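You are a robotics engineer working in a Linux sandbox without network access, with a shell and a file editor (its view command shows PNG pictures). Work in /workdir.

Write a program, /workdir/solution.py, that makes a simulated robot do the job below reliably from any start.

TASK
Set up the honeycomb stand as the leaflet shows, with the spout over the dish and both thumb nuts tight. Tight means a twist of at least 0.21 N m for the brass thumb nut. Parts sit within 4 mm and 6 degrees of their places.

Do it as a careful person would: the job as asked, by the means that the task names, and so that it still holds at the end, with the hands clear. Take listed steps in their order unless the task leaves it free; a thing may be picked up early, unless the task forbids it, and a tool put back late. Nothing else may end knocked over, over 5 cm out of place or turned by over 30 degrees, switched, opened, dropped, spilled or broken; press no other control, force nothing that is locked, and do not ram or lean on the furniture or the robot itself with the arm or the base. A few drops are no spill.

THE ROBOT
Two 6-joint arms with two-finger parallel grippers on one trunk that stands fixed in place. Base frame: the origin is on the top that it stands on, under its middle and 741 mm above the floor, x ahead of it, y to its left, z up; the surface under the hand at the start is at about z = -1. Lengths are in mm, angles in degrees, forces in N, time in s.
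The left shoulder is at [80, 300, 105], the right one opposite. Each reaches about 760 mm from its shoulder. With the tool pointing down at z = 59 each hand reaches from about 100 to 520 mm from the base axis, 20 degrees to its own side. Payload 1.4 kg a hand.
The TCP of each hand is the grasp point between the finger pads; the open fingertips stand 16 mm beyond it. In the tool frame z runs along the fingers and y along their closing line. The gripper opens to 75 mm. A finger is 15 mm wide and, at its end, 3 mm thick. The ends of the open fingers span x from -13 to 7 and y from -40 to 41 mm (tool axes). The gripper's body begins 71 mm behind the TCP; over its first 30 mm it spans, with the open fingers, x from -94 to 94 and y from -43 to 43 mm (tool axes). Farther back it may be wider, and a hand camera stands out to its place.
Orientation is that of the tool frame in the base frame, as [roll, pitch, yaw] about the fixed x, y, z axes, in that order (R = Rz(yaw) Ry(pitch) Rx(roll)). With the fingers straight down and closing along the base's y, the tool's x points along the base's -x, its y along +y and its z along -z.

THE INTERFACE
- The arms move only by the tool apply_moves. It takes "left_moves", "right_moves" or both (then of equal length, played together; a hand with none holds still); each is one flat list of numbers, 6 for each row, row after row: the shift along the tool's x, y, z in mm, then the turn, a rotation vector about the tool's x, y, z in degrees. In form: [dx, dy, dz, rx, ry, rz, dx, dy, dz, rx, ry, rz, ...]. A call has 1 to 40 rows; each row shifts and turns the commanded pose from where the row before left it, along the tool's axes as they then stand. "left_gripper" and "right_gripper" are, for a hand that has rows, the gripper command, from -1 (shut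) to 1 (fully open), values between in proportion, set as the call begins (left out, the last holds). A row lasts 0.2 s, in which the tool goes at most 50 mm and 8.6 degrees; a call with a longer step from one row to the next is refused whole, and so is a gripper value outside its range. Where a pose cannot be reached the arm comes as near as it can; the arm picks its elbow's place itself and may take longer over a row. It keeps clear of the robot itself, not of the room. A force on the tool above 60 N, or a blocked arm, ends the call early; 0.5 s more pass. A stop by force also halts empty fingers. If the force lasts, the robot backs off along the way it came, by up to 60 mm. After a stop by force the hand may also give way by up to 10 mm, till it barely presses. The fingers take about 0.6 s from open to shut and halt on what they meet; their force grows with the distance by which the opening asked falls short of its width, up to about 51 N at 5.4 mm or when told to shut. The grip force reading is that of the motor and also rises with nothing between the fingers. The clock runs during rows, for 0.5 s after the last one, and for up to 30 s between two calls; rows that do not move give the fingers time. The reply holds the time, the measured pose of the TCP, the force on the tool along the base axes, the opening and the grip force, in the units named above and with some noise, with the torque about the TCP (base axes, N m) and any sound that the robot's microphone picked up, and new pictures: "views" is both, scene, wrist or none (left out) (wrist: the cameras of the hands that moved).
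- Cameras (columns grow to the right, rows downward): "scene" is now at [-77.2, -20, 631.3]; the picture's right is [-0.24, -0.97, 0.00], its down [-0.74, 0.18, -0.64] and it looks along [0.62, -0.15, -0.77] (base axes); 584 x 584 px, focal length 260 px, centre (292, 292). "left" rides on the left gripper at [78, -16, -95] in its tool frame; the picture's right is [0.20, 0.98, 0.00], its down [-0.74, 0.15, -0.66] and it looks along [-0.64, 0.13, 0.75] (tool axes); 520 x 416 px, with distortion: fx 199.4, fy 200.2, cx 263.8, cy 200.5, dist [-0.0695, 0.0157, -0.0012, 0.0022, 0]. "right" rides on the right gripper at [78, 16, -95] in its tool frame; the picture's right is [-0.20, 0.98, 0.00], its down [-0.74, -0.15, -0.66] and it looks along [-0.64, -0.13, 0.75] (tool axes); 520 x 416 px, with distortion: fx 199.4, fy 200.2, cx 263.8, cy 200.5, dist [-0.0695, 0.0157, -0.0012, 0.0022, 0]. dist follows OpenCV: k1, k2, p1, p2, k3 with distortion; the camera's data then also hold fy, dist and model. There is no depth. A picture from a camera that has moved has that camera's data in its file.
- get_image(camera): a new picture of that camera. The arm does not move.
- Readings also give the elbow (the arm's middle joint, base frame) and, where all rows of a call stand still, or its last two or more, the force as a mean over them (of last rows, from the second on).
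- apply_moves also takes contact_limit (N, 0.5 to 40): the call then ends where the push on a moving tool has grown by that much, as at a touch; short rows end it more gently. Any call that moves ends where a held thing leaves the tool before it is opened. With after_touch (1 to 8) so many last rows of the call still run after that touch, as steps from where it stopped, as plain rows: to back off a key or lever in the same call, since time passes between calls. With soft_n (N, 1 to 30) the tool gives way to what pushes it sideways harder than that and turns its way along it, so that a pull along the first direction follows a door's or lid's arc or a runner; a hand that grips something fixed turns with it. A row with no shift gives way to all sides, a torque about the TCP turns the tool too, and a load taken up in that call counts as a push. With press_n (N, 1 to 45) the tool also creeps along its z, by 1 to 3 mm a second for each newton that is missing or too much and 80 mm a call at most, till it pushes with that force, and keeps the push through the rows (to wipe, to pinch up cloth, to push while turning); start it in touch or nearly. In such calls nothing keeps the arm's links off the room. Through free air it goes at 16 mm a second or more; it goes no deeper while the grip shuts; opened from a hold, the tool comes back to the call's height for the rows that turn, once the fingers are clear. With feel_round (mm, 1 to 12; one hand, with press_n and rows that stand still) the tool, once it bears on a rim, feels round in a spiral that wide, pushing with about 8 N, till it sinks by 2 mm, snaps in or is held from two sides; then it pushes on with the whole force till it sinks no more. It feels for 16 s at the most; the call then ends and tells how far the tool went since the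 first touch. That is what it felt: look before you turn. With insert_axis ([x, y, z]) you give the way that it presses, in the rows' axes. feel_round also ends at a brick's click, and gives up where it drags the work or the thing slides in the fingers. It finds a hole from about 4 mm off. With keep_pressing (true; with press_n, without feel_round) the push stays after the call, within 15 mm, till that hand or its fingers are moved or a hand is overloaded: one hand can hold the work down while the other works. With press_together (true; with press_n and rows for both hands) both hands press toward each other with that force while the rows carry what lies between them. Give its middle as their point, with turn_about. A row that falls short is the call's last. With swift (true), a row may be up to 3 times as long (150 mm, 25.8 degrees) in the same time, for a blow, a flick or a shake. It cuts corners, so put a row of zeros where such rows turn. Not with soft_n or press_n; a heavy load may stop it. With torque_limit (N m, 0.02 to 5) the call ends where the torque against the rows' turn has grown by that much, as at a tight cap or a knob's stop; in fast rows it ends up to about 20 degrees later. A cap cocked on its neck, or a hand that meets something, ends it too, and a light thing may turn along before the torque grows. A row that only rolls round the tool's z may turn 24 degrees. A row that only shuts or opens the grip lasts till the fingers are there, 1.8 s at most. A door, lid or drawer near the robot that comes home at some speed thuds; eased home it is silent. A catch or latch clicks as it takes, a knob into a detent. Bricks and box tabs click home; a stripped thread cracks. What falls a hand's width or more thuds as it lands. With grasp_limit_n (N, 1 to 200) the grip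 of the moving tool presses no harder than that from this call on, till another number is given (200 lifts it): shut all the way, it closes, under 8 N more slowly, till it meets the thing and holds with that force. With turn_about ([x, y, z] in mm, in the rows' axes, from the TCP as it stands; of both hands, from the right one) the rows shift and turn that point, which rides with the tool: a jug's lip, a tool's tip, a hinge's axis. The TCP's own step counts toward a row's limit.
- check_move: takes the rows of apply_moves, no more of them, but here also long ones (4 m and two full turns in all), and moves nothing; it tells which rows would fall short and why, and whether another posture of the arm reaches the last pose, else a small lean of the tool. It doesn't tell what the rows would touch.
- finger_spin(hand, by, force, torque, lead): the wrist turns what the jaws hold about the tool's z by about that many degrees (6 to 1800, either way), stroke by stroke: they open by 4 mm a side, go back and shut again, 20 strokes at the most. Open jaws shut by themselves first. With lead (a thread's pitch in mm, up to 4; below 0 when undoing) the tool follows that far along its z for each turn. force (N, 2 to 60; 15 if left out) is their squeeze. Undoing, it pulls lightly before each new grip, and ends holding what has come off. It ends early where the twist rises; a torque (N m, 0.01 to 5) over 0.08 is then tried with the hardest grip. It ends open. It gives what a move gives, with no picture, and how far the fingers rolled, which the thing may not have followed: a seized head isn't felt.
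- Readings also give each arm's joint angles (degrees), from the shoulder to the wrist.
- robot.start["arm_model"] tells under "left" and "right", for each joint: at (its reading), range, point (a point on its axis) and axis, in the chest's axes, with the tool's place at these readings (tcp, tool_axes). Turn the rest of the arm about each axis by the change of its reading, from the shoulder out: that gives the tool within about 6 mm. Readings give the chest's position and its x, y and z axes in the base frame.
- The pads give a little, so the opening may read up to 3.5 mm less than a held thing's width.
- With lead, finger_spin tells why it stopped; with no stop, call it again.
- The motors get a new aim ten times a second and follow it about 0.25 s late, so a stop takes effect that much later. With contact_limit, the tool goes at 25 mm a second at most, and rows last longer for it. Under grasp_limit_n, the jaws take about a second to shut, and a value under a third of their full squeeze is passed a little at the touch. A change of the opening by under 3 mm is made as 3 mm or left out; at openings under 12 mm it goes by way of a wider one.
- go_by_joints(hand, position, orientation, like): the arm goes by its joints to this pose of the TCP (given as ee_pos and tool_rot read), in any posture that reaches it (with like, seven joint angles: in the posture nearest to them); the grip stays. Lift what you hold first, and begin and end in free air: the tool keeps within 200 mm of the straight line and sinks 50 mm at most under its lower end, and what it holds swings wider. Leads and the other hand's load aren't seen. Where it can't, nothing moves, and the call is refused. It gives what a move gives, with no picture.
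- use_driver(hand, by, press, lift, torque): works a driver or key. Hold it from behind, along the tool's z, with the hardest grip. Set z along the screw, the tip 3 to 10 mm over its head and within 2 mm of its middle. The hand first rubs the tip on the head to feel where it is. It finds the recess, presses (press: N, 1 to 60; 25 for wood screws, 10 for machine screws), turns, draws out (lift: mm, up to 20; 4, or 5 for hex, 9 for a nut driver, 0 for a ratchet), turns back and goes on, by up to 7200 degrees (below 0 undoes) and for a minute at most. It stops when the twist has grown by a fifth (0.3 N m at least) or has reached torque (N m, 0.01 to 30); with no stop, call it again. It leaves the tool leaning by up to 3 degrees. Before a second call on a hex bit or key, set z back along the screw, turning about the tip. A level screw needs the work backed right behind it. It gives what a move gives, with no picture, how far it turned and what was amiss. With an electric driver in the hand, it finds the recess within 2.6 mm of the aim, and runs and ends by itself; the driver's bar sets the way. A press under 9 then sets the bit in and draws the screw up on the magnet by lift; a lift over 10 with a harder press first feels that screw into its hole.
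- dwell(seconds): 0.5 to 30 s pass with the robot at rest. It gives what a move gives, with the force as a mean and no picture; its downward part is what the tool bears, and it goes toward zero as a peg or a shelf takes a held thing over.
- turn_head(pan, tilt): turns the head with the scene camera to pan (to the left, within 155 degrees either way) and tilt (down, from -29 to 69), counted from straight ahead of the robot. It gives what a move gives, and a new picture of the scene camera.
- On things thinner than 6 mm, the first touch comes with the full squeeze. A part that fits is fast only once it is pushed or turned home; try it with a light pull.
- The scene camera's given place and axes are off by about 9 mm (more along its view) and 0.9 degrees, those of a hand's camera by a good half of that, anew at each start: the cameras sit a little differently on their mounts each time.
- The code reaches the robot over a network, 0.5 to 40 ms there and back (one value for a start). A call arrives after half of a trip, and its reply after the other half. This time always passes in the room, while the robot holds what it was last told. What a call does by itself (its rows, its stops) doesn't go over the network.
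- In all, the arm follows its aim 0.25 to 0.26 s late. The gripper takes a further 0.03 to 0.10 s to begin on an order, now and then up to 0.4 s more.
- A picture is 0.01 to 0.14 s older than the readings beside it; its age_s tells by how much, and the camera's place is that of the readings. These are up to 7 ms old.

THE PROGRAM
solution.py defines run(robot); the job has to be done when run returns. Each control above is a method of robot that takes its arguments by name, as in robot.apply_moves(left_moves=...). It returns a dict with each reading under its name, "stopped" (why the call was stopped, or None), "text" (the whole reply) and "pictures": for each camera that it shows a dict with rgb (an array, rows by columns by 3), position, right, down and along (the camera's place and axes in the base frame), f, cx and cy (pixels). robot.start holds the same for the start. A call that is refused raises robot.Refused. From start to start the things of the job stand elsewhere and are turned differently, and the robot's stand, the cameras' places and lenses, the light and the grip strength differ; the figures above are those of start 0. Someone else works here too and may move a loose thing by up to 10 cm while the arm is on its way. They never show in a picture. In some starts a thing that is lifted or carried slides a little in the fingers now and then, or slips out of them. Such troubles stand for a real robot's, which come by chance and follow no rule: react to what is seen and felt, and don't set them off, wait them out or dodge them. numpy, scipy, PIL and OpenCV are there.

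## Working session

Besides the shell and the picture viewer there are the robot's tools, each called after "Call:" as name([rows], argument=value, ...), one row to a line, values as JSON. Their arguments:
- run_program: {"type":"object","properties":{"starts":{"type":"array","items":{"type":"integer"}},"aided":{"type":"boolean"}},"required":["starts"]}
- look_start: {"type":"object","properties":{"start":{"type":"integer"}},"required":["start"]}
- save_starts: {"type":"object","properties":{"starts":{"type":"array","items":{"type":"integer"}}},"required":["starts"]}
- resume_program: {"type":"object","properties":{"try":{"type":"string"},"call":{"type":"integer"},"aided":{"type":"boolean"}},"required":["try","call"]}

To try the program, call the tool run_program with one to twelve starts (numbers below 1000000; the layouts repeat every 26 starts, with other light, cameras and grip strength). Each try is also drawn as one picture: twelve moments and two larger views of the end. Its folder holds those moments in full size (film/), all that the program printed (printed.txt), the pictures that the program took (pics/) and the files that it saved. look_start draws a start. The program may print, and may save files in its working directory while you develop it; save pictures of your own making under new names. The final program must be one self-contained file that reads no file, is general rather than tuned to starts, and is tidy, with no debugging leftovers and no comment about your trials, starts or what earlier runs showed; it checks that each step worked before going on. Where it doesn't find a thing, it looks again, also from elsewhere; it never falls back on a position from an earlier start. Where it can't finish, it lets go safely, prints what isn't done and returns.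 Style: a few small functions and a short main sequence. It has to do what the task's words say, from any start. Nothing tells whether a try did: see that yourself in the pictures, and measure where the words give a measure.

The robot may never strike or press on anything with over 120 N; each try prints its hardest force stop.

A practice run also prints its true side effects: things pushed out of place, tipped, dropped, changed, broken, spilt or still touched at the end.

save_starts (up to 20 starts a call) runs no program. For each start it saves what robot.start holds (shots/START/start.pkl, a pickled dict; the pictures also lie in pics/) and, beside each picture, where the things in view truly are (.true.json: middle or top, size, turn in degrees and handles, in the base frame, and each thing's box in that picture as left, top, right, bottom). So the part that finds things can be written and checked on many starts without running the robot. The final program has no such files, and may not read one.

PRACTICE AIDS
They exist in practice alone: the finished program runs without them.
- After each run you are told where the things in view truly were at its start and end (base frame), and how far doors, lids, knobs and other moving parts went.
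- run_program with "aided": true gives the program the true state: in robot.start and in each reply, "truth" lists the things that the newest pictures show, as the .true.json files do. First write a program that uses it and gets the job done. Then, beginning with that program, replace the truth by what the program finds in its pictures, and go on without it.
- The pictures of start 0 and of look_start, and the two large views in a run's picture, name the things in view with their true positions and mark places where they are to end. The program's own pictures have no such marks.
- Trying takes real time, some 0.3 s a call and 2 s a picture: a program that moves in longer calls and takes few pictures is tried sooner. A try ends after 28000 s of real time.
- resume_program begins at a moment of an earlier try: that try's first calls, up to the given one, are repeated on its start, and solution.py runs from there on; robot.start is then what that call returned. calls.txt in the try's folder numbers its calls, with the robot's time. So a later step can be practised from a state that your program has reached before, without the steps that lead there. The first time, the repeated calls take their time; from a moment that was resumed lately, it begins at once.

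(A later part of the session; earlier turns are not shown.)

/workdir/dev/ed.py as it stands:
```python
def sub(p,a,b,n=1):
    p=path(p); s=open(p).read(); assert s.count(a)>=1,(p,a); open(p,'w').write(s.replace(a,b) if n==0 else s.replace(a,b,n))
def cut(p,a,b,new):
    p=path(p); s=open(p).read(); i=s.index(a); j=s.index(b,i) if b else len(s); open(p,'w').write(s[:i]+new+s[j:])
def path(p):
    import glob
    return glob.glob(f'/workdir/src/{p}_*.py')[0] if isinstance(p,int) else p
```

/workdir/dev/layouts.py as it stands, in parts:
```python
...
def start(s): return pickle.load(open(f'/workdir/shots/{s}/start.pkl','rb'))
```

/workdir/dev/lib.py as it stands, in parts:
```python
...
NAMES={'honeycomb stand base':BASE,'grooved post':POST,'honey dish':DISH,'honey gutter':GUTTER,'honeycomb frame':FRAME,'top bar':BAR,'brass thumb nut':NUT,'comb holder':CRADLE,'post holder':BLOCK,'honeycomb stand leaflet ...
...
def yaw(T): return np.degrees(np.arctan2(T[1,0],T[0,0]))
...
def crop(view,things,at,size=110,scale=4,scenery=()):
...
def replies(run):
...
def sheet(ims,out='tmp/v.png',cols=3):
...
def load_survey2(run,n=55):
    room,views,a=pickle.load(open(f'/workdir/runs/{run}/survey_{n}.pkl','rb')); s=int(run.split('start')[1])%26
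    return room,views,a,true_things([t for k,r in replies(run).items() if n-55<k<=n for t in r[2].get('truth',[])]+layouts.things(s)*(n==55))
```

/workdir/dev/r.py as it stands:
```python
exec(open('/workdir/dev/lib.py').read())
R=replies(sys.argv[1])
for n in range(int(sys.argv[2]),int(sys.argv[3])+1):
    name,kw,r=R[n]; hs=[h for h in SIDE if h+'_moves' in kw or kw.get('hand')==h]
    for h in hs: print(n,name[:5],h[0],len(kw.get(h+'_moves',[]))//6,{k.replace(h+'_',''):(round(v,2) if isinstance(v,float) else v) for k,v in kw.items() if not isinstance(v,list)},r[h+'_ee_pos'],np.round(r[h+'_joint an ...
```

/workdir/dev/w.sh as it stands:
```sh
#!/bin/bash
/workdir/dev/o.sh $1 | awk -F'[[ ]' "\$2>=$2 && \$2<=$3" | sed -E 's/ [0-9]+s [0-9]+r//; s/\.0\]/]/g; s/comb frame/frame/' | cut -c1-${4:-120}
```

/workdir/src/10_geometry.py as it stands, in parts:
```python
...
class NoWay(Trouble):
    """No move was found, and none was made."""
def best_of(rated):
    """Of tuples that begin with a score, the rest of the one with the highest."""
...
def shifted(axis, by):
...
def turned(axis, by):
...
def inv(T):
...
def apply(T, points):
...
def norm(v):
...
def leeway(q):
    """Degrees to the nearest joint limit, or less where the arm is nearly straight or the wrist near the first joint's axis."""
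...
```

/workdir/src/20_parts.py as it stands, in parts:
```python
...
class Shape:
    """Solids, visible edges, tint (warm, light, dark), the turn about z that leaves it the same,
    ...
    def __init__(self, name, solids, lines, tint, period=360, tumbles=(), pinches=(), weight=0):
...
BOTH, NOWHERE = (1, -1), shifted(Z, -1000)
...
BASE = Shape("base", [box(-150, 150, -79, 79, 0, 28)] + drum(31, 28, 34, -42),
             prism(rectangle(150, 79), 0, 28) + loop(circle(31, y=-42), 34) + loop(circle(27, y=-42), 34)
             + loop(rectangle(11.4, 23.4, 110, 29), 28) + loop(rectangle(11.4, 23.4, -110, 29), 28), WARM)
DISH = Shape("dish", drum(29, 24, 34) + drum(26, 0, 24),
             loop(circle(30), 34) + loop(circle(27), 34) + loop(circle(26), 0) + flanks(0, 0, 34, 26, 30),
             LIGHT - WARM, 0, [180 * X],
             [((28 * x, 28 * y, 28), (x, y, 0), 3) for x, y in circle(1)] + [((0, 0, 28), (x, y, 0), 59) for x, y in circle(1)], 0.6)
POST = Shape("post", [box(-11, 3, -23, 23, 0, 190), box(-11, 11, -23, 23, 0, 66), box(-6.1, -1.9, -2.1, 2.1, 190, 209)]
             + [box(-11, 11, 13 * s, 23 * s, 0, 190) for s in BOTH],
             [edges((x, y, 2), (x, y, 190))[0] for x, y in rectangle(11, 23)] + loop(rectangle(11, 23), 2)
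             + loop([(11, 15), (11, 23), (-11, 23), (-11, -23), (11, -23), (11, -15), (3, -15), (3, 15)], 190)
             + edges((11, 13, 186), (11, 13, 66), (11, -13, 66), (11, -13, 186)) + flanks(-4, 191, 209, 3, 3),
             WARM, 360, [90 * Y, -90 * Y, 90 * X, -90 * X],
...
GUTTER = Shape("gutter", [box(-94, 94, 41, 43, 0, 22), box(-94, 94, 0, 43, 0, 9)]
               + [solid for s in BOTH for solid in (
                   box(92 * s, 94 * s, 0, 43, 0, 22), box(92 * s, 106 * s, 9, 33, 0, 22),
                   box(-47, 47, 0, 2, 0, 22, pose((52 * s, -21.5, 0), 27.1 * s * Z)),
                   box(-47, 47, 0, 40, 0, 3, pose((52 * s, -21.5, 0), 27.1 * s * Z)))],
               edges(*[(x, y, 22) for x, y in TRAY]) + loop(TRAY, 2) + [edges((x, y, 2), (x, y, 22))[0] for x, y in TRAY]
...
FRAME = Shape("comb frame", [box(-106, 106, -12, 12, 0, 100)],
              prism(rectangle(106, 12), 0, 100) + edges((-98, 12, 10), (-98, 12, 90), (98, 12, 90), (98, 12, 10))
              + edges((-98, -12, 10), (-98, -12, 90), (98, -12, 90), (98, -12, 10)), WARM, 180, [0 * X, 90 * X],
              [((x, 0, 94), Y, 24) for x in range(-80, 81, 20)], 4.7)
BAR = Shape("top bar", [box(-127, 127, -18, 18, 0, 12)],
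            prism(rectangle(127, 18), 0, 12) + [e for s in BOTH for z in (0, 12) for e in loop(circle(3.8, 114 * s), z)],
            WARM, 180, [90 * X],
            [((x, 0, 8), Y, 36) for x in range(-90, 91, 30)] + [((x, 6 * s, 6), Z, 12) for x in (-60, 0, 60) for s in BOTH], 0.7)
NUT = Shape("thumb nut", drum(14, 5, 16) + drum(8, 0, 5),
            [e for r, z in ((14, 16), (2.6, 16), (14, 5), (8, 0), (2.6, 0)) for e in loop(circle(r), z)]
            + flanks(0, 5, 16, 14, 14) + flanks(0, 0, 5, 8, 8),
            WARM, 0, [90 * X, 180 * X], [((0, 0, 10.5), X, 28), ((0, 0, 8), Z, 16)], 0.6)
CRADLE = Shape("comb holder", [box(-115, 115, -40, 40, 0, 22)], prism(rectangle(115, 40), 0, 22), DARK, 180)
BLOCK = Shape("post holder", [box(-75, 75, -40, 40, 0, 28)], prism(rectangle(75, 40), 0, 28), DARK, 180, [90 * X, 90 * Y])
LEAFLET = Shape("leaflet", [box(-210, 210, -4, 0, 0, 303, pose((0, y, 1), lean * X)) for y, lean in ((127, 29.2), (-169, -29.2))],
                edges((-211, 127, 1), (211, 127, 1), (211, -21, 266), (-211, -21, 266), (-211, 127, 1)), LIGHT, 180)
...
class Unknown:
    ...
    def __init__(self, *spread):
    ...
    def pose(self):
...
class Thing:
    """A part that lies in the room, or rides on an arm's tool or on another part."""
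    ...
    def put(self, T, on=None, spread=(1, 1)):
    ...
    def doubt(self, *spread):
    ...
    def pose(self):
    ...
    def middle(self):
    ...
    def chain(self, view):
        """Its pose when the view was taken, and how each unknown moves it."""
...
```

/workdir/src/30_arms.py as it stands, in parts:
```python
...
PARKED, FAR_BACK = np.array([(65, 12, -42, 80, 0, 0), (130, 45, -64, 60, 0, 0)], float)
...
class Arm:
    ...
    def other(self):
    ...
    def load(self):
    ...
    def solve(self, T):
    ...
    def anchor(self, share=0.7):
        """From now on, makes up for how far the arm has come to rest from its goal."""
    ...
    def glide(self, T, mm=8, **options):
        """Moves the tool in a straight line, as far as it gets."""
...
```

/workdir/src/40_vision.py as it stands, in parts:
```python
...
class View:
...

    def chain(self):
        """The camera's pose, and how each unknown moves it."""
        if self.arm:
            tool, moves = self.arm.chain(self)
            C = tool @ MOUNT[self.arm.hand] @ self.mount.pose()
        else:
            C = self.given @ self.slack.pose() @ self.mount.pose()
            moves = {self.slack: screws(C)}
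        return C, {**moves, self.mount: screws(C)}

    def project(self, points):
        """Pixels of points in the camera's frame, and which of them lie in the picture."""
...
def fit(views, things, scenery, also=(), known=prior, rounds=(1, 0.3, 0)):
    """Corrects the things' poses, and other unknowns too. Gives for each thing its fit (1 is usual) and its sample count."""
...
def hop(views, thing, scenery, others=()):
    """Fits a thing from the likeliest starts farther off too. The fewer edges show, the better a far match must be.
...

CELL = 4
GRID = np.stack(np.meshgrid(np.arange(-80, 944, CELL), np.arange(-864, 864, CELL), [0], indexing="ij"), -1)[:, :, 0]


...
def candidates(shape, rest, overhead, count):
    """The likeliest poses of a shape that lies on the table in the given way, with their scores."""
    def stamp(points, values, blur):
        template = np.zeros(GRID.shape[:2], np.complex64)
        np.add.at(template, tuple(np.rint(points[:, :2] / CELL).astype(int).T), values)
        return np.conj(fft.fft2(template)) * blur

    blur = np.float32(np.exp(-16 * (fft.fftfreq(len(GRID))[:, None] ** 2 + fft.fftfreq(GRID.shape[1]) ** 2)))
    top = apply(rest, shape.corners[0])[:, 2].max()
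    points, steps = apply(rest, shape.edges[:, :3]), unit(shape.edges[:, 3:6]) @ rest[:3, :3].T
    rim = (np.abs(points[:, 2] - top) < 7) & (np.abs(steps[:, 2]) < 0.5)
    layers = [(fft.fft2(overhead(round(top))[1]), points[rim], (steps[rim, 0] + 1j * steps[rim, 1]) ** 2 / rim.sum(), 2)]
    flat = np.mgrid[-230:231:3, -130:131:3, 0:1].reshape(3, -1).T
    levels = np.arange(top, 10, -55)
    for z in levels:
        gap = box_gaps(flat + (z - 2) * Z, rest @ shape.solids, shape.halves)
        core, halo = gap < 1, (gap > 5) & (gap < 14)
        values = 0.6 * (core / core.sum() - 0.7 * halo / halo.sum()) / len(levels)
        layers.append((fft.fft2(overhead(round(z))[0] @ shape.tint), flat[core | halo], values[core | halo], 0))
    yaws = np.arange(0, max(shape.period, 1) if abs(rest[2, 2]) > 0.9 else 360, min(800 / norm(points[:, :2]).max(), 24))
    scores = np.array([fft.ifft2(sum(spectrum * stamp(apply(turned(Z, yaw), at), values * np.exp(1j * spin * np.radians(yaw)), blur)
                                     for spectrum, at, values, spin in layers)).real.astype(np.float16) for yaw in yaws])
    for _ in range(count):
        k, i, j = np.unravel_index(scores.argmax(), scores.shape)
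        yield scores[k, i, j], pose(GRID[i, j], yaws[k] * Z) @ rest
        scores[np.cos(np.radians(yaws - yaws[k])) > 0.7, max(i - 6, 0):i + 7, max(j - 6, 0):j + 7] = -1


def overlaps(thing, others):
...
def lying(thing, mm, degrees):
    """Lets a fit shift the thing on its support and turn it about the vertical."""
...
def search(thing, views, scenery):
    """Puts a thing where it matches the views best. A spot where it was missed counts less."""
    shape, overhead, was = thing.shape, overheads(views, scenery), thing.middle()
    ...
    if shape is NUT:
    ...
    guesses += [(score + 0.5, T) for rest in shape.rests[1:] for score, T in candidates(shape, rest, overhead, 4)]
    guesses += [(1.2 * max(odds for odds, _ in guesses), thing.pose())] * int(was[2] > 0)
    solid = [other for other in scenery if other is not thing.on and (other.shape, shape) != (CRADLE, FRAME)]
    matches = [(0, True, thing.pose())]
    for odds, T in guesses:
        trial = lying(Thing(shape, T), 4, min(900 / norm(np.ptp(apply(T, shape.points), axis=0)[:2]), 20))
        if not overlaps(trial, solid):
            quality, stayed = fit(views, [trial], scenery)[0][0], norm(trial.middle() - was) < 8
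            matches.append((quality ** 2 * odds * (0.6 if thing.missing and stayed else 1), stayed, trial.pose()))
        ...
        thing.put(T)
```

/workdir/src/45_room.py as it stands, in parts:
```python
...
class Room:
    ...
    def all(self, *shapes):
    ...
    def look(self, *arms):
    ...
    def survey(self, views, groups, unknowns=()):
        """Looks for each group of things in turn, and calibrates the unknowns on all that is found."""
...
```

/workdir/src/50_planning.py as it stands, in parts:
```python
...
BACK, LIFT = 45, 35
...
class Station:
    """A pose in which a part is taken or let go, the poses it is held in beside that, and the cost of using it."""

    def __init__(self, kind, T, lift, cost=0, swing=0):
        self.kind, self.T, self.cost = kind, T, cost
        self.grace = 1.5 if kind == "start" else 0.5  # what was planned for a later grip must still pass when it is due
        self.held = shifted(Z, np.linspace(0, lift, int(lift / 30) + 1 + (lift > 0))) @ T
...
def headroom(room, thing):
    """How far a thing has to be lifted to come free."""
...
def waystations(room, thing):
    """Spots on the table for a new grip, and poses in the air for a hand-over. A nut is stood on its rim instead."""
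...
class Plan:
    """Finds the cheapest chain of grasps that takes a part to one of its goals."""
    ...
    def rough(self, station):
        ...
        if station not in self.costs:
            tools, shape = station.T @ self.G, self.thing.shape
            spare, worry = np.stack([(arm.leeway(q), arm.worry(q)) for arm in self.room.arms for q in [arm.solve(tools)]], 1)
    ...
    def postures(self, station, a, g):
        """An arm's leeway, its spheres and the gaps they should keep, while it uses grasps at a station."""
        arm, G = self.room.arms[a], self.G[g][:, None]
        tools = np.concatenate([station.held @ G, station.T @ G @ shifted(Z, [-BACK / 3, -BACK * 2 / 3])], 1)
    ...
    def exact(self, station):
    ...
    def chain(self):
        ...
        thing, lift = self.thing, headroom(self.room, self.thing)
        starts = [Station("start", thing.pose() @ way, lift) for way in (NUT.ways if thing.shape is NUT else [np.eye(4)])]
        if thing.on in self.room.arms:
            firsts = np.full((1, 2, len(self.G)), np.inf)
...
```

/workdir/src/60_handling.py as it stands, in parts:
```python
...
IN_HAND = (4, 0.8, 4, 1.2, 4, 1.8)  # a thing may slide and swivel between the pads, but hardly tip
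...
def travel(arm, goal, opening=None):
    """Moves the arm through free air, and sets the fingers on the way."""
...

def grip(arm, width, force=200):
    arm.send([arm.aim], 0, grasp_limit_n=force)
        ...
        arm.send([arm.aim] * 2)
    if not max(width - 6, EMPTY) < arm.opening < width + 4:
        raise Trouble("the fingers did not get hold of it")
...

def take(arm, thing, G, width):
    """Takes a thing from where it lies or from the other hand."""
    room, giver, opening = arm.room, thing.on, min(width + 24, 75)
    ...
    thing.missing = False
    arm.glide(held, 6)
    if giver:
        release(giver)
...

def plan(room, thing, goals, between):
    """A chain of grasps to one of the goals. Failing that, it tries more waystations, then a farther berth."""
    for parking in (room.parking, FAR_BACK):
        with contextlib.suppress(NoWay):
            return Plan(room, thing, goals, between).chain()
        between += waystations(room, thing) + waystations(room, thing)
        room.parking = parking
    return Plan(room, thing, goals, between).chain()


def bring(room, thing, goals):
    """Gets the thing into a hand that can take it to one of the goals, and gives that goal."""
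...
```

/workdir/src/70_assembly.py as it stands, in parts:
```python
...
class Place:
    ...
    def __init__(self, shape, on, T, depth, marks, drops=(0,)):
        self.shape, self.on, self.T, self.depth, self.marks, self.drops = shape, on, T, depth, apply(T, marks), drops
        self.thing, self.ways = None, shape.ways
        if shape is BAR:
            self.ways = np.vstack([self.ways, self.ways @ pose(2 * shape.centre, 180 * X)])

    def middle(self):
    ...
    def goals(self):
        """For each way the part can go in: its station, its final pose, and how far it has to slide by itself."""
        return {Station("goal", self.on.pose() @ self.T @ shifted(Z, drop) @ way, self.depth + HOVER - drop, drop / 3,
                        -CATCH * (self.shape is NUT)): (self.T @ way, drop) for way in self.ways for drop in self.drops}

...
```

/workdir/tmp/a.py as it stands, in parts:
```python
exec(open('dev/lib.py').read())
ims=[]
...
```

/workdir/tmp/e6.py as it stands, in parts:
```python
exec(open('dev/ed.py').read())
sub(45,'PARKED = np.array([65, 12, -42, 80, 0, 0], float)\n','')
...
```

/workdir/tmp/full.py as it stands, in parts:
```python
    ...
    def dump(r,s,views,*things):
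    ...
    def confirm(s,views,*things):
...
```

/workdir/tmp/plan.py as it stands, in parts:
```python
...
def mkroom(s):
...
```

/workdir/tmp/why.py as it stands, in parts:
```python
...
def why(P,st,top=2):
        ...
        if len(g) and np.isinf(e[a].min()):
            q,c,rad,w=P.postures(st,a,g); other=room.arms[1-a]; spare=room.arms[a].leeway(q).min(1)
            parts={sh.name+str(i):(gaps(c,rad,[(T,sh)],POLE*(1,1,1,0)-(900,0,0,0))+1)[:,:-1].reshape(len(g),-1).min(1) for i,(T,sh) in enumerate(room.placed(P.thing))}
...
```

View /workdir/tmp/v.png

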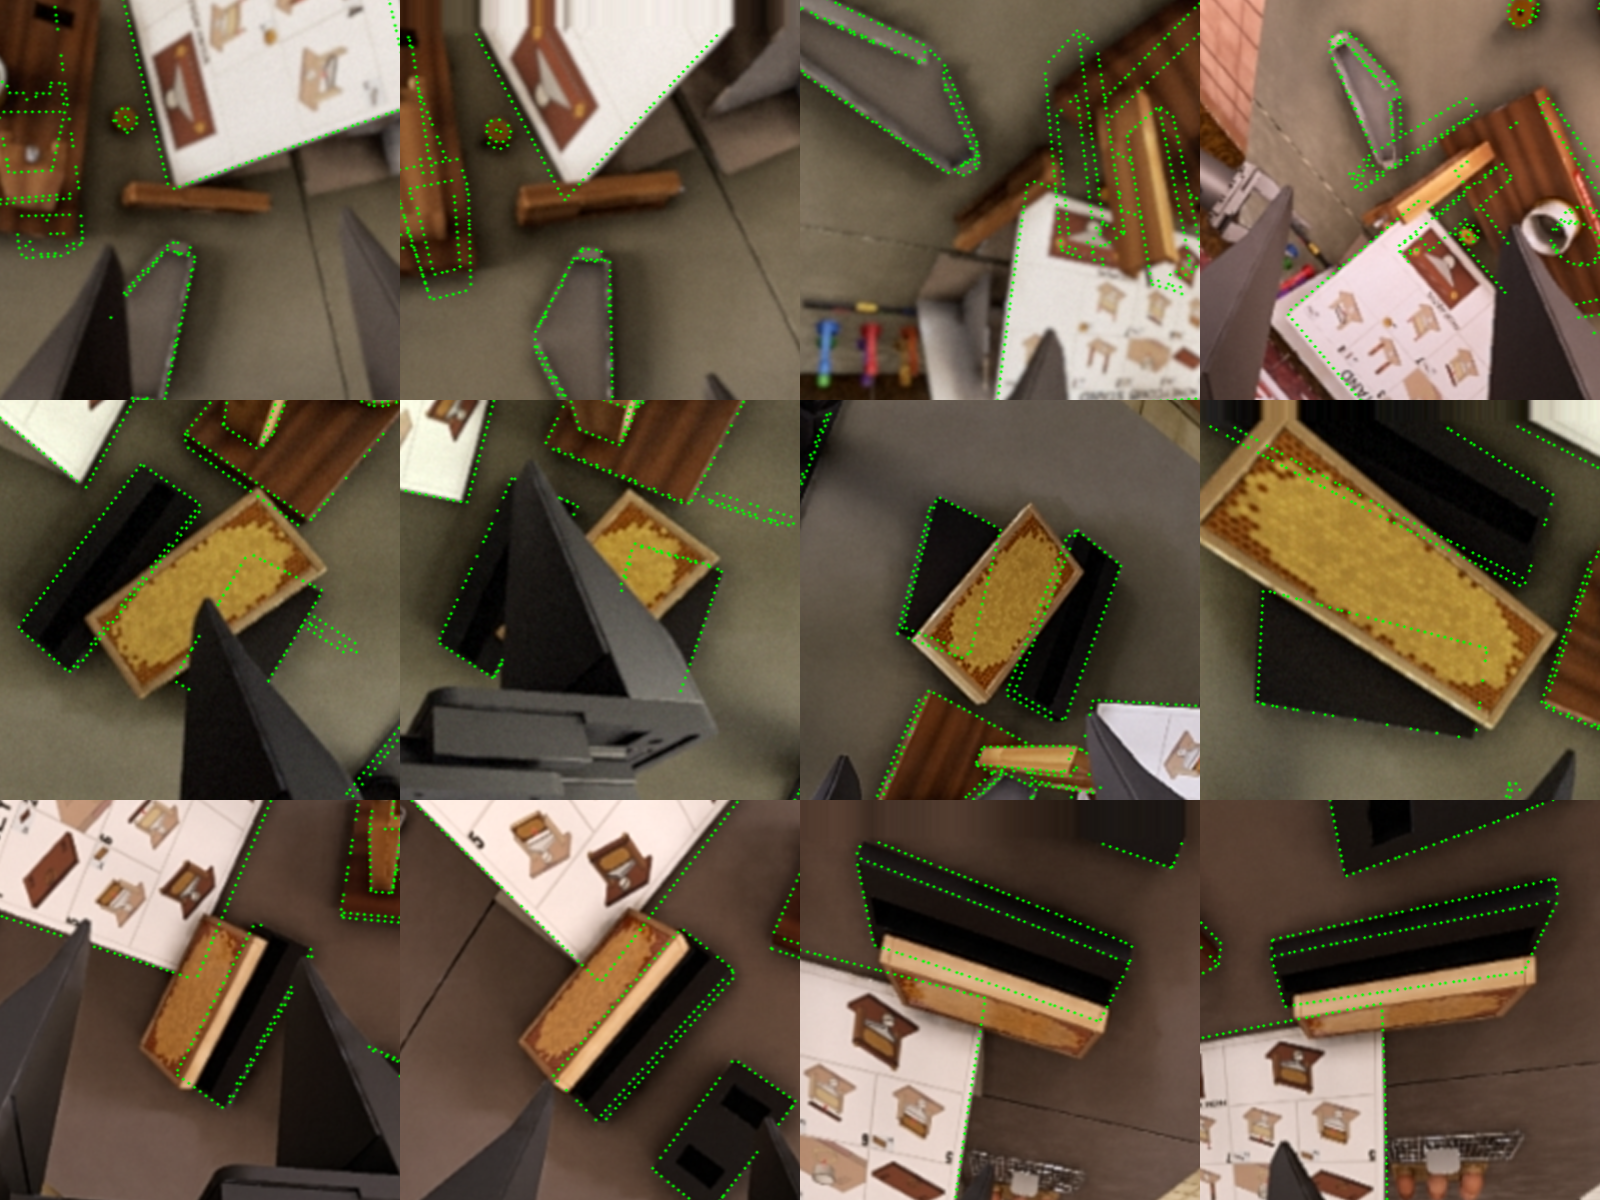

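```bash
cd /workdir && for d in runs/02[789]_* runs/03[037]_*; do r=$(basename $d); grep -h -E 'PRINT.*(slipped|left the|leaves|slid )' $d/out.txt | sed -E 's/ [0-9]+s [0-9]+r//; s/PRINT //' | cut -c1-48 | head -2 | tr '\n' ';' | sed "s/^/$r /"; grep -q -E 'PRINT.*(slipped|left the|leaves|slid )' $d/out.txt && (grep -q 'Not done' $d/out.txt && echo ' FAIL' || echo ' ok'); done; cat tmp/sl2.py | head -30
```

```text
027_start19 [486] thumb nut: stopped in row 5 (left hand): t; ok
027_start21 [208] gutter: stopped in row 7 (right hand): the;[574] thumb nut: stopped in row 21 (right hand):; FAIL
028_start102 [214] gutter: stopped in row 7 (left hand): the ; ok
028_start105 [384] thumb nut: stopped in row 7 (right hand): ; ok
028_start99 [68] thumb nut: stopped in row 6 (right hand): t; ok
029_start109 [165] gutter: stopped in row 16 (right hand): th; ok
029_start119 [265] comb frame: stopped in row 7 (right hand):;[544] thumb nut: stopped in row 6 (right hand): ; ok
029_start122 [472] thumb nut: stopped in row 12 (right hand):; ok
029_start125 [246] comb frame: stopped in row 7 (right hand):; FAIL
030_start123 [227] gutter: stopped in row 13 (right hand): th;[292] gutter: stopped in row 8 (right hand): the; ok
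030_start124 [285] top bar: stopped in row 8 (left hand): the;[540] thumb nut: stopped in row 10 (right hand):; ok
030_start127 [248] comb frame: stopped in row 5 (left hand): ;[408] thumb nut: stopped in row 6 (right hand): ; ok
030_start136 [111] post: stopped in row 6 (left hand): the he;[666] thumb nut: stopped in row 7 (left hand): t; ok
030_start139 [281] post: it slid in the fingers; ok
030_start146 [311] gutter: stopped in row 5 (left hand): the ;[396] gutter: stopped in row 8 (left hand): the ; ok
030_start151 [425] thumb nut: stopped in row 34 (right hand):; FAIL
033_start206 [406] top bar: stopped in row 12 (left hand): th;[468] top bar: stopped in row 6 (left hand): the; FAIL
033_start217 [137] post: stopped in row 17 (left hand): the h; FAIL
037_start204 [229] post: it slid in the fingers; FAIL
037_start208 [301] comb frame: stopped in row 17 (left hand):; FAIL
037_start215 [323] top bar: stopped in row 6 (right hand): th; ok
037_start216 [110] post: it slid in the fingers;[317] thumb nut: stopped in row 17 (left hand): ; ok
037_start232 [392] thumb nut: stopped in row 7 (left hand): t; ok
import re,glob,collections
rows=collections.defaultdict(list)
for f in sorted(glob.glob('runs/02[3-9]*/out.txt')+glob.glob('runs/0[3-9]*/out.txt')):
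    run=f.split('/')[1].replace('start',''); cur=None; name=None; k=0
    for l in open(f):
        m=re.match(r'\[(\d+) (\d+)s \d+r\] +(.*)',l)
        if not m: continue
        n,t,s=int(m[1]),int(m[2]),m[3]
        c=re.match(r'conf (.*?) (\d) \[(.*?)\] \[(.*?)\] (\S+)',s)
        if c and c[1]!='base':
            name=c[1]; last=c
            d=[float(v) for v in c[4].split()]
            if cur and c[2] in '34' and (sum(v*v for v in d)>36 or float(c[5])>6): print('   slide',run,n,name,d,c[5])
        if s.startswith('took'):
            k+=1; cur=dict(run=run,n=n,t=t,g=re.search(r'\[(.*)\]',s)[1],w=s.split()[2],lost=None,d=last[4]); rows[name].append(cur)
        if 'PRINT' in s and 'left the tool' in s:
            print(run,n,'grasp#',k,name,cur and (cur['g'],cur['w'],cur['d'],t-cur['t']),s.split('stopped in')[1][:8]); cur=None
        if s.startswith(('IN','put down')): cur=None
for k,v in rows.items(): print(k,len(v))
print(sorted(round(float(c['g'].split()[2])) for c in rows['comb frame']))grep: runs/028_start117/out.txt: No such file or directory
grep: runs/028_start117/out.txt: No such file or directory
```

```bash
cd /workdir && python3 dev/r.py 037_start208 292 304 | cut -c1-200;  python3 dev/r.py 029_start125 238 250 | cut -c1-200
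```

```text
292 apply l 1 {'views': 'wrist'} [442.9, 266.3, 129.2] [-5, 28, 0, 70, 85, 83, 87] F [-0.8, 0.1, -0.3] w 48.1 0.1  
293 apply l 2 {} [439.7, 266.2, 112.8] [-5, 28, 0, 75, 82, 83, 87] F [1.6, -0.1, 1.1] w 48.1 0.1  
294 apply l 2 {} [438.1, 265.8, 101.7] [-4, 27, 0, 78, 78, 83, 88] F [3.8, 0.3, 0.3] w 48.1 0.0  
295 apply l 2 {} [439.2, 261.5, 95.5] [-4, 27, 0, 80, 77, 83, 88] F [4.2, 1.0, 1.2] w 48.1 0.0  
296 apply l 1 {'grasp_limit_n': 200, 'gripper': -1.0} [438.9, 261.6, 95.3] [-4, 27, 0, 80, 77, 83, 88] F [0.2, 0.6, 0.2] w 23.9 51.1  
297 apply l 7 {} [439.0, 261.4, 131.2] [-4, 27, 0, 72, 85, 83, 88] F [-0.2, 0.1, -4.6] w 23.9 50.9  
298 apply l 1 {} [438.4, 262.6, 130.8] [-4, 27, 0, 72, 85, 83, 88] F [-5.3, -0.2, -6.4] w 23.9 50.8  
299 apply l 1 {'views': 'wrist'} [438.5, 262.2, 131.0] [-4, 27, 0, 72, 85, 83, 88] F [-0.8, -0.6, -5.7] w 23.9 50.9  
300 apply l 31 {} [364.8, 206.2, 167.4] [9, 13, 0, 80, 85, 89, 62] F [3.7, 0.2, 0.7] w 0.0 39.8 stopped in row 17 (left hand): the held thing left the tool; 
301 go_by l 0 {'hand': 'left'} [365.3, 206.3, 167.2] [9, 14, 0, 80, 85, 89, 62] F [0.4, -0.5, 0.6] w 0.0 39.1  
302 apply l 24 {} [215.9, 637.6, 326.5] [-64, 12, 0, 47, 82, 93, 7] F [0.8, 0.4, 0.1] w 0.0 38.9  
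304 apply l 18 {'gripper': 1.0} [327.3, 305.4, 301.7] [0, -10, 0, 74, 81, 93, 6] F [0.8, 0.9, 0.6] w 74.9 0.0  
238 apply r 4 {} [494.5, 162.6, 119.6] [39, 49, 0, 54, 21, 54, -24] F [-5.2, -4.5, -0.6] w 47.5 0.1  
239 apply r 2 {} [496.3, 176.4, 113.4] [40, 53, 0, 50, 22, 55, -23] F [-2.0, -2.3, 0.3] w 47.5 0.1  
240 apply r 1 {} [498.1, 182.7, 110.7] [41, 55, 0, 47, 23, 56, -22] F [-3.6, -2.6, -0.7] w 47.5 0.0  
241 apply r 1 {'grasp_limit_n': 200, 'gripper': -1.0} [498.5, 183.0, 111.5] [41, 55, 0, 46, 24, 56, -22] F [-0.8, -1.0, 0.4] w 23.6 60.0  
242 apply r 7 {} [499.1, 183.0, 152.5] [41, 56, 0, 35, 32, 56, -22] F [-3.5, -2.7, -6.1] w 23.6 60.5  
243 apply r 1 {} [497.5, 181.7, 142.8] [41, 58, 0, 33, 35, 56, -22] F [5.6, 4.2, -3.1] w 23.6 59.3  
244 apply r 1 {'views': 'wrist'} [497.7, 181.4, 140.1] [41, 58, 0, 33, 35, 56, -22] F [1.3, 0.9, -3.7] w 23.6 60.1  
245 apply r 25 {} [475.2, 185.9, 281.0] [41, 47, 0, 33, 29, 50, -21] F [1.7, 0.8, 1.0] w 0.0 34.3 stopped in row 7 (right hand): the held thing left the tool; 
246 go_by r 0 {'hand': 'right'} [476.0, 186.2, 279.3] [41, 47, 0, 33, 28, 50, -21] F [1.1, 1.1, 0.5] w 0.0 34.7  
247 apply r 25 {} [590.0, -360.5, 313.4] [-12, 29, 0, 41, 53, 70, -11] F [0.7, 0.1, 0.3] w 0.0 34.9  
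248 apply r 25 {} [222.8, -643.9, 332.9] [-65, 11, 0, 48, 78, 89, -1] F [1.0, -1.0, -0.1] w 0.0 34.5  
250 apply l 18 {'gripper': 1.0} [329.3, 297.6, 303.8] [0, -11, 0, 75, 80, 88, -2] F [0.5, 0.1, 2.0] w 74.6 0.1  
```

```bash
cd /workdir && cat > tmp/ff.py <<'E'
exec(open('dev/lib.py').read())
ims=[]; out={}
for run,n,c,yw,tl in (('037_start208',353,(334,233,43),-109,87),('029_start125',299,(565,198,29),-99,110)):
    room,views,a=pickle.load(open(f'runs/{run}/survey_{n}.pkl','rb'))
    fr=room.all(FRAME)[0]; t0=time.time(); room.survey(views,*a); print('survey',time.time()-t0,fr.middle(),fr.missing)
    best=[]
    for s in BOTH:
        tr=Thing(FRAME,pose(c,yw*Z)@turned(X,s*tl)@pose(-FRAME.centre)).doubt(5,5); t0=time.time()
        sc=[t for t in room.things if t is not fr]; hop(views,tr,sc); best.append((fit(views,[tr],sc,rounds=[0])[0][0],tr.pose())); print(best[-1][0],tr.middle(),time.time()-t0)
    fr.put(best_of(best)[0]); fr.missing=False; out[run]=room
pickle.dump(out,open('tmp/ff.pkl','wb'))
E
python3 tmp/ff.py; cat > tmp/ff2.py <<'E'
sys_argv=[]
import sys; sys.argv=sys.argv[:1]
exec(open('tmp/why.py').read())
FRAME.pinches=[((x,0,z),Y,24) for x in range(-100,101,20) for z in (6,94)]+[((100*s,0,z),Y,24) for s in BOTH for z in (28,50,72)]
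for run,room in pickle.load(open('tmp/ff.pkl','rb')).items():
    for a in room.arms: a.mishaps=[]
    t=room.all(FRAME)[0]; P=Plan(room,t,[],[]); print(run,why(P,Station('start',t.pose(),headroom(room,t))))
E
python3 tmp/ff2.py
```

```text
survey 16.0271999835968 [363.7  232.09  56.03] True
1.028801415895371 [337.29 231.24  39.67] 7.4540696144104
1.0504201229797814 [337.52 231.16  39.62] 7.097426414489746
survey 11.964949607849121 [  -0.67    1.79 -950.  ] True
1.0877103545702693 [566.35 197.32  28.57] 6.197890758514404
1.187447024342002 [567.28 197.25  27.86] 5.9371185302734375
037_start208 L rough 0 exact 0 inf
    R rough 0 exact 0 infTraceback (most recent call last):
  File "/workdir/tmp/ff2.py", line 7, in <module>
    t=room.all(FRAME)[0]; P=Plan(room,t,[],[]); print(run,why(P,Station('start',t.pose(),headroom(room,t))))
                                                          ~~~^^^^^^^^^^^^^^^^^^^^^^^^^^^^^^^^^^^^^^^^^^^^^^
  File "<string>", line 17, in why
  File "/workdir/src/30_arms.py", line 66, in leeway
    read = q - self.offsets.value
           ~~^~~~~~~~~~~~~~~~~~~~
ValueError: operands could not be broadcast together with shapes (389,) (6,) 
```

```bash
cd /workdir && sed -i 's/q,c,rad,w=P.postures(st,a,g); other=room.arms\[1-a\]; spare=room.arms\[a\].leeway(q).min(1)/spare,c,rad,w=P.postures(st,a,g); other=room.arms[1-a]/' tmp/why.py; python3 tmp/ff2.py
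```

```text
037_start208 L rough 0 exact 0 inf
    R rough 0 exact 0 inf
029_start125 L rough 389 exact 0 inf | spare -2.5 lean 75 {'comb holder5': -3} | spare 9.5 lean 73 {'comb holder5': -4}
    R rough 128 exact 0 inf | spare 22.3 lean 71 {'comb holder5': -5, 'post13': -2} | spare 27.4 lean 73 {'comb holder5': -6, 'post13': 0}
```

```bash
cd /workdir && cat > tmp/a.py <<'E'
exec(open('dev/lib.py').read())
ims=[]; C=[]
for f,name,nv,q in pickle.load(open('tmp/inhand.pkl','rb')):
    if name!='comb frame': continue
    room,views,things,tr,r0=pickle.load(open(f,'rb')); th=things[0]
    for v in views:
        T=th.chain(v)[0]; eye=apply(inv(T),v.chain()[0][:3,3])
        for sx in BOTH:
          for z in (10,90):
            p=np.array((98*sx,12*np.sign(eye[1]),z)); d=norm(eye-p); g=abs(eye[1]-p[1])/d
            u,ok=v.project(apply(inv(v.chain()[0])@T,[p]))
            if ok[0] and 0.2<g<0.6 and abs(eye[0])<90 and norm(u[0]-v.centre)<200: C.append((d,len(C),crop(v,[],apply(T,p),80,5)))
C.sort(key=lambda c:c[:2]); print([round(c[0]) for c in C[:12]]); sheet([c[2] for c in C[:12]],cols=4)
E
python3 tmp/a.py
```

```text
[197, 231, 265, 272, 299, 299, 308, 324, 332]
```

View /workdir/tmp/v.png

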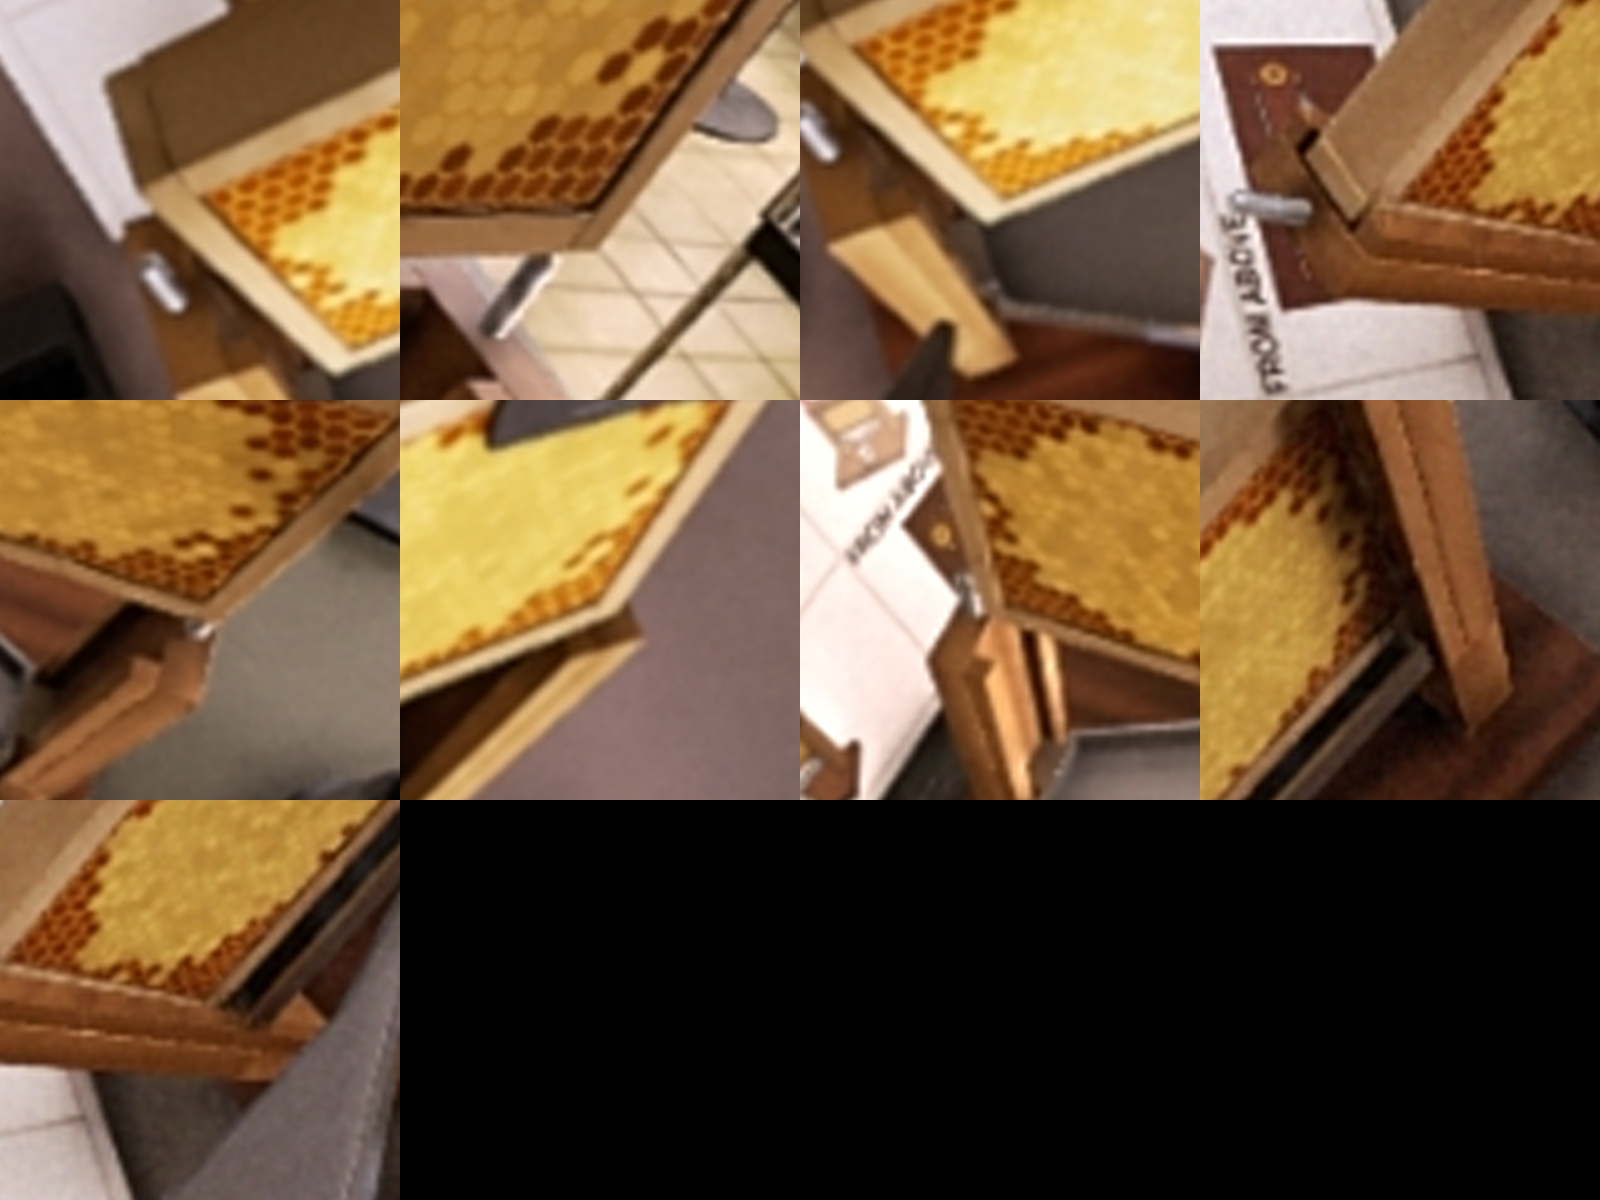

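```bash
cd /workdir && head -30 tmp/plan.py; cat > tmp/two.py <<'E'
__name__='x'; exec(open('tmp/plan.py').read())
for s in range(26):
    room=mkroom(s); f=room.all(FRAME); b=room.all(BASE)[0]
    if f: print(s,f[0].middle()[:2].round(),round(yaw(f[0].pose()))%180,'base',b.middle()[:2].round(),end=' | ')
E
python3 tmp/two.py
```

```text
exec(open('dev/lib.py').read())
def lean(T): return np.degrees(np.arccos(-T[2,2]))*(1 if T[2,0]<0 else -1)
def mkroom(s):
    room=Room(types.SimpleNamespace(start=layouts.start(s))); room.things+=true_things(layouts.things(s)); return room
if __name__=='__main__':
  for s in map(int,sys.argv[1:]):
    room=mkroom(s); out=[]
    for place in leaflet(room):
        sh=place.shape; free=[t for t in room.all(sh) if t not in room.stand()]
        if not free: continue
        t=min(free,key=lambda t:norm(t.middle()-place.middle())); t0=time.time(); goals=place.goals()
        P=Plan(room,t,list(goals),waystations(room,t))
        try:
            ch=P.chain(); g=ch[-1][0]; d=goals[g][1]
            out.append(f"{sh.name[-4:]} "+''.join(({'air':'^','table':'_','start':''}[st.kind])+a.hand[0].upper() for st,a,G,w in ch[:-1])+f" c{P.total:.0f}"+(f" x{ch[-1][2][0,3]:.0f}" if sh in(FRAME,) else '')+(f" DROP{d}" if d else ''))
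        except Trouble:
            try: plan(room,t,list(goals),waystations(room,t)); out.append('far')
            except Trouble: out.append(f"{sh.name[-4:]} FAIL")
            room.parking=PARKED
        t.put(place.T,place.on)
        if sh is NUT:
            try: a,l,f,e=longest_stroke(room,t); out[-1]+=f' {a.hand[0]}{f-e:.0f}'
            except Trouble: out[-1]+=' NOSTROKE'
    print(s,' | '.join(out),flush=True)
0 [435. 262.] 87 base [355. -46.] | 1 [414.  82.] 106 base [ 355. -239.] | 2 [403. 386.] 86 base [263.  57.] | 3 [412. 122.] 79 base [ 307. -211.] | 4 [435. 516.] 97 base [310. 244.] | 5 [454.   8.] 78 base [ 319. -240.] | 6 [498. 550.] 89 base [367. 262.] | 7 [471. 409.] 83 base [320.  96.] | 8 [355. 269.] 105 base [294.  35.] | 9 [513. 302.] 84 base [368.  36.] | 10 [435. 373.] 105 base [257. 110.] | 11 [469. 316.] 94 base [389. -26.] | 12 [440. 223.] 97 base [324. -63.] | 13 [448. 435.] 101 base [270. 117.] | 14 [396. 393.] 81 base [339. 140.] | 15 [481. 225.] 91 base [233. -57.] | 16 [459. 510.] 90 base [395. 205.] | 17 [458. 295.] 95 base [227.  42.] | 18 [445. 424.] 97 base [290. 113.] | 19 [476. 414.] 93 base [302.  86.] | 20 [438. 439.] 87 base [401.  99.] | 21 [505. 201.] 79 base [291. -58.] | 22 [533. 428.] 84 base [388. 107.] | 23 [474. 306.] 92 base [309.  10.] | 24 [741. 260.] 36 base [473.  82.] | 25 [451. 437.] 94 base [267. 146.] | 
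```

```bash
cd /workdir && cat > tmp/e.py <<'E'
exec(open('dev/ed.py').read())
sub(40,'''    guesses += [(1.2 * max(odds for odds, _ in guesses), thing.pose())] * int(was[2] > 0)
    solid = [other for other in scenery if other is not thing.on and (other.shape, shape) != (CRADLE, FRAME)]
''','''    solid = [other for other in scenery if other is not thing.on and (other.shape, shape) != (CRADLE, FRAME)]
    if thing.missing and shape is not BASE:
        guesses += [(score + 0.4, T) for rest in shape.rests for score, T in candidates(shape, PERCH @ rest, overhead, 8)
                    if overlaps(Thing(shape, inv(PERCH) @ T), solid)]
    guesses += [(1.2 * max(odds for odds, _ in guesses), thing.pose())] * int(was[2] > 0)
''')
sub(40,'''CELL = 4
''','''CELL = 4
PERCH = shifted(Z, 28)  # a thing that was dropped may lie on the base or on a holder
''')
sub(50,'''    def __init__(self, kind, T, lift, cost=0, swing=0):
        self.kind, self.T, self.cost = kind, T, cost
''','''    def __init__(self, kind, T, lift, cost=0, swing=0, slant=0):
        self.kind, self.T, self.cost, self.slant = kind, T, cost, slant
''')
sub(50,'tools, shape = station.T @ self.G, self.thing.shape','tools, shape = station.T @ self.G @ turned(X, station.slant), self.thing.shape')
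sub(50,'arm, G = self.room.arms[a], self.G[g][:, None]','arm, G = self.room.arms[a], self.G[g][:, None] @ turned(X, station.slant)')
sub(50,'''    def chain(self):
        """The stations''','''    def chain(self, slants=(0,)):
        """The stations''')
sub(50,'''        starts = [Station("start", thing.pose() @ way, lift) for way in (NUT.ways if thing.shape is NUT else [np.eye(4)])]
''','''        ways = thing.shape.ways if thing.shape in (NUT, FRAME) else [np.eye(4)]
        starts = [Station("start", thing.pose() @ way, lift, slant=slant) for way in ways for slant in slants]
''')
sub(20,'''CRADLE = Shape(''','''for reversible in (FRAME, BAR):
    reversible.ways = np.vstack([reversible.ways, reversible.ways @ pose(2 * reversible.centre, 180 * X)])
CRADLE = Shape(''')
sub(70,'''        self.thing, self.ways = None, shape.ways
        if shape is BAR:
            self.ways = np.vstack([self.ways, self.ways @ pose(2 * shape.centre, 180 * X)])
''','''        self.thing = None
''')
sub(70,'for way in self.ways for drop','for way in self.shape.ways for drop')
cut(60,'def plan(room','def bring(','''def plan(room, thing, goals, between):
    """A chain of grasps to one of the goals. Failing that, it tries more waystations, a farther berth, and a slanted grasp."""
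    for room.parking, slants in ((room.parking, [0]), (room.parking, [0]), (FAR_BACK, [0]), (FAR_BACK, [-18, 18])):
        with contextlib.suppress(NoWay):
            return Plan(room, thing, goals, between).chain(slants)
        between += waystations(room, thing) + waystations(room, thing)
    raise NoWay("no way to grasp it and bring it there")


''')
sub(60,'take(arm, thing, G, width)\n        elif','take(arm, thing, G, width, start.slant)\n        elif')
cut(60,'def take(','    arm.glide(held, 6)\n    if giver','''def take(arm, thing, G, width, slant=0):
    """Takes a thing from where it lies or from the other hand. Met at a slant, it squares up as it is lifted."""
    room, giver, opening, meet = arm.room, thing.on, min(width + 24, 75), G @ turned(X, slant)
    backs = arm.solve(thing.pose() @ meet @ shifted(Z, np.linspace(-BACK, -BACK / 2, 6)))
    travel(arm, backs[np.minimum(arm.leeway(backs, opening), 2).argmax()], opening)
    room.confirm(room.look(*room.arms) if giver else room.look(arm), thing if giver else lying(thing, 3, 3))
    for back in (22, 8, 0):
        arm.anchor()
        arm.glide(thing.pose() @ meet @ shifted(Z, -back))
    thing.missing = not giver
    grip(arm, width, spare=4 + abs(slant))
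    thing.put(inv(G), arm, IN_HAND)
    thing.missing = False
    held = shifted(Z, 0 if giver else headroom(room, thing)) @ arm.pose()
''')
sub(60,'def grip(arm, width, force=200):','def grip(arm, width, force=200, spare=4):')
sub(60,'< arm.opening < width + 4:','< arm.opening < width + spare:')
E
python3 tmp/e.py; cat tmp/rs.py; cat > tmp/ff3.py <<'E'
exec(open('dev/lib.py').read())
for run,n in [a.split('/') for a in sys.argv[1:]]:
    room,views,a=pickle.load(open(f'runs/{run}/survey_{n}.pkl','rb'))
    t0=time.time(); room.survey(views,*a)
    tr=[t for k,r in replies(run).items() if int(n)-45<k<=int(n) for t in r[2].get('truth',[])]
    for fr in a[0][0]:
        print(run,fr.shape.name,'survey',round(time.time()-t0),fr.middle(),fr.missing,{(*t['centre'],t['tilt']) for t in tr if NAMES.get(t['name']) is fr.shape})
        for arm in room.arms: arm.mishaps=[]
        room.parking=FAR_BACK; P=Plan(room,fr,[],[])
        for sl in (0,-18,18,-30,30): print('  ',sl,np.min([P.exact(Station('start',fr.pose()@w,headroom(room,fr),slant=sl)).min(1) for w in fr.shape.ways],0))
E
ls runs/030_start151 runs/033_start217 | grep -E 'survey|:' | tr '\n' ' '; python3 tmp/ff3.py 037_start208/353 029_start125/299 037_start204/295
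```

```text
exec(open('dev/lib.py').read())
for a in sys.argv[1:]:
    run,n=a.split('/'); room,views,(groups,)=pickle.load(open(f'runs/{run}/survey_{n}.pkl','rb')); t=groups[0][0]; t0=time.time()
    room.survey(views,groups)
    print(a,t.shape.name,t.missing,t.middle().round(),'tilt',round(np.degrees(np.arccos(t.pose()[2,2]*.99999))),fit(views,[t.doubt(.1,.1)],room.things,rounds=[0]),f'{time.time()-t0:.0f}s',flush=True)
runs/030_start151: survey_55.pkl runs/033_start217: survey_189.pkl survey_55.pkl 037_start208 comb frame survey 14 [337.16 231.44  40.1 ] False {(334.0, 233.0, 37.0, 87)}
   0 [inf inf]
   -18 [18.82   inf]
   18 [inf inf]
   -30 [18.47 22.99]
   30 [inf inf]
029_start125 comb frame survey 17 [567.74 197.09  27.24] False {(565.0, 198.0, 23.0, 110)}
   0 [inf inf]
   -18 [inf inf]
   18 [inf inf]
   -30 [inf inf]
   30 [inf inf]
037_start204 post survey 30 [ 592.49 -112.14   22.95] False {(381.0, -45.0, 108.0, 0), (587.0, -107.0, 17.0, 90)}
   0 [inf inf]
   -18 [ inf 1.16]
   18 [inf inf]
   -30 [ inf 0.47]
   30 [inf inf]/workdir/src/40_vision.py:294: RuntimeWarning: invalid value encountered in divide
  values = 0.6 * (core / core.sum() - 0.7 * halo / halo.sum()) / len(levels)
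```

```bash
cd /workdir && cat > tmp/e.py <<'E'
exec(open('dev/ed.py').read())
sub(40,'top = apply(rest, shape.corners[0])[:, 2].max()','bottom, *_, top = sorted(apply(rest, shape.corners[0])[:, 2])')
sub(40,'levels = np.arange(top, 10, -55)','levels = np.arange(top, bottom + 3, -55)')
E
python3 tmp/e.py; cat > tmp/a.py <<'E'
import sys; sys.argv=sys.argv[:1]
exec(open('tmp/why.py').read())
for sh in (BASE,DISH,POST,GUTTER,FRAME,BAR,NUT,BLOCK,LEAFLET):
    for r in [shifted(Z,6*(sh is FRAME))]+sh.rests[1:]:
        z=apply(r,sh.corners[0])[:,2]; a,b=np.arange(z.max(),10,-55),np.arange(z.max(),z.min()+3,-55)
        if len(a)!=len(b): print(sh.name,a,b)
room=pickle.load(open('tmp/ff.pkl','rb'))['029_start125']
for a in room.arms: a.mishaps=[]
t=room.all(FRAME)[0]; P=Plan(room,t,[],[]); print(t.pose(), room.all(CRADLE)[0].pose())
for w in FRAME.ways[::2]:
    for sl in (0,-10,10,-20,20): print(sl,why(P,Station('start',t.pose()@w,headroom(room,t),slant=sl),1))
E
python3 tmp/a.py
```

```text
dish [] [10.]
[[ -0.17  -0.34   0.93 520.98]
 [ -0.99   0.06  -0.16 205.13]
 [ -0.    -0.94  -0.34  45.  ]
 [  0.     0.     0.     1.  ]] [[  0.16  -0.99   0.   507.69]
 [  0.99   0.16   0.   199.81]
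 [ -0.     0.     1.     0.13]
 [  0.     0.     0.     1.  ]]
0 L rough 0 exact 0 inf
    R rough 0 exact 0 inf
-10 L rough 0 exact 0 inf
    R rough 0 exact 0 inf
10 L rough 0 exact 0 inf
    R rough 0 exact 0 inf
-20 L rough 0 exact 0 inf
    R rough 0 exact 0 inf
20 L rough 0 exact 0 inf
    R rough 0 exact 0 inf
0 L rough 275 exact 0 inf | spare 23.5 lean 70 {'comb holder5': -5}
    R rough 91 exact 0 inf | spare 22.3 lean 71 {'comb holder5': -5, 'post13': -2}
-10 L rough 230 exact 0 inf | spare 29.8 lean 71 {'comb holder5': -3}
    R rough 89 exact 0 inf | spare 19.3 lean 73 {'comb holder5': -3}
10 L rough 246 exact 0 inf | spare 2.4 lean 73 {'comb holder5': -3}
    R rough 68 exact 0 inf | spare -0.1 lean -71 {'comb holder5': -4, 'post12': -4}
-20 L rough 141 exact 0 inf | spare 41.5 lean 70 {'comb holder5': -2}
    R rough 75 exact 0 inf | spare 3.5 lean 71 {'comb holder5': -3}
20 L rough 140 exact 0 inf | spare 23.9 lean -70 {'comb holder5': -2}
    R rough 28 exact 0 inf | spare 0.4 lean -73 {'comb holder5': -3, 'post12': -2}
```

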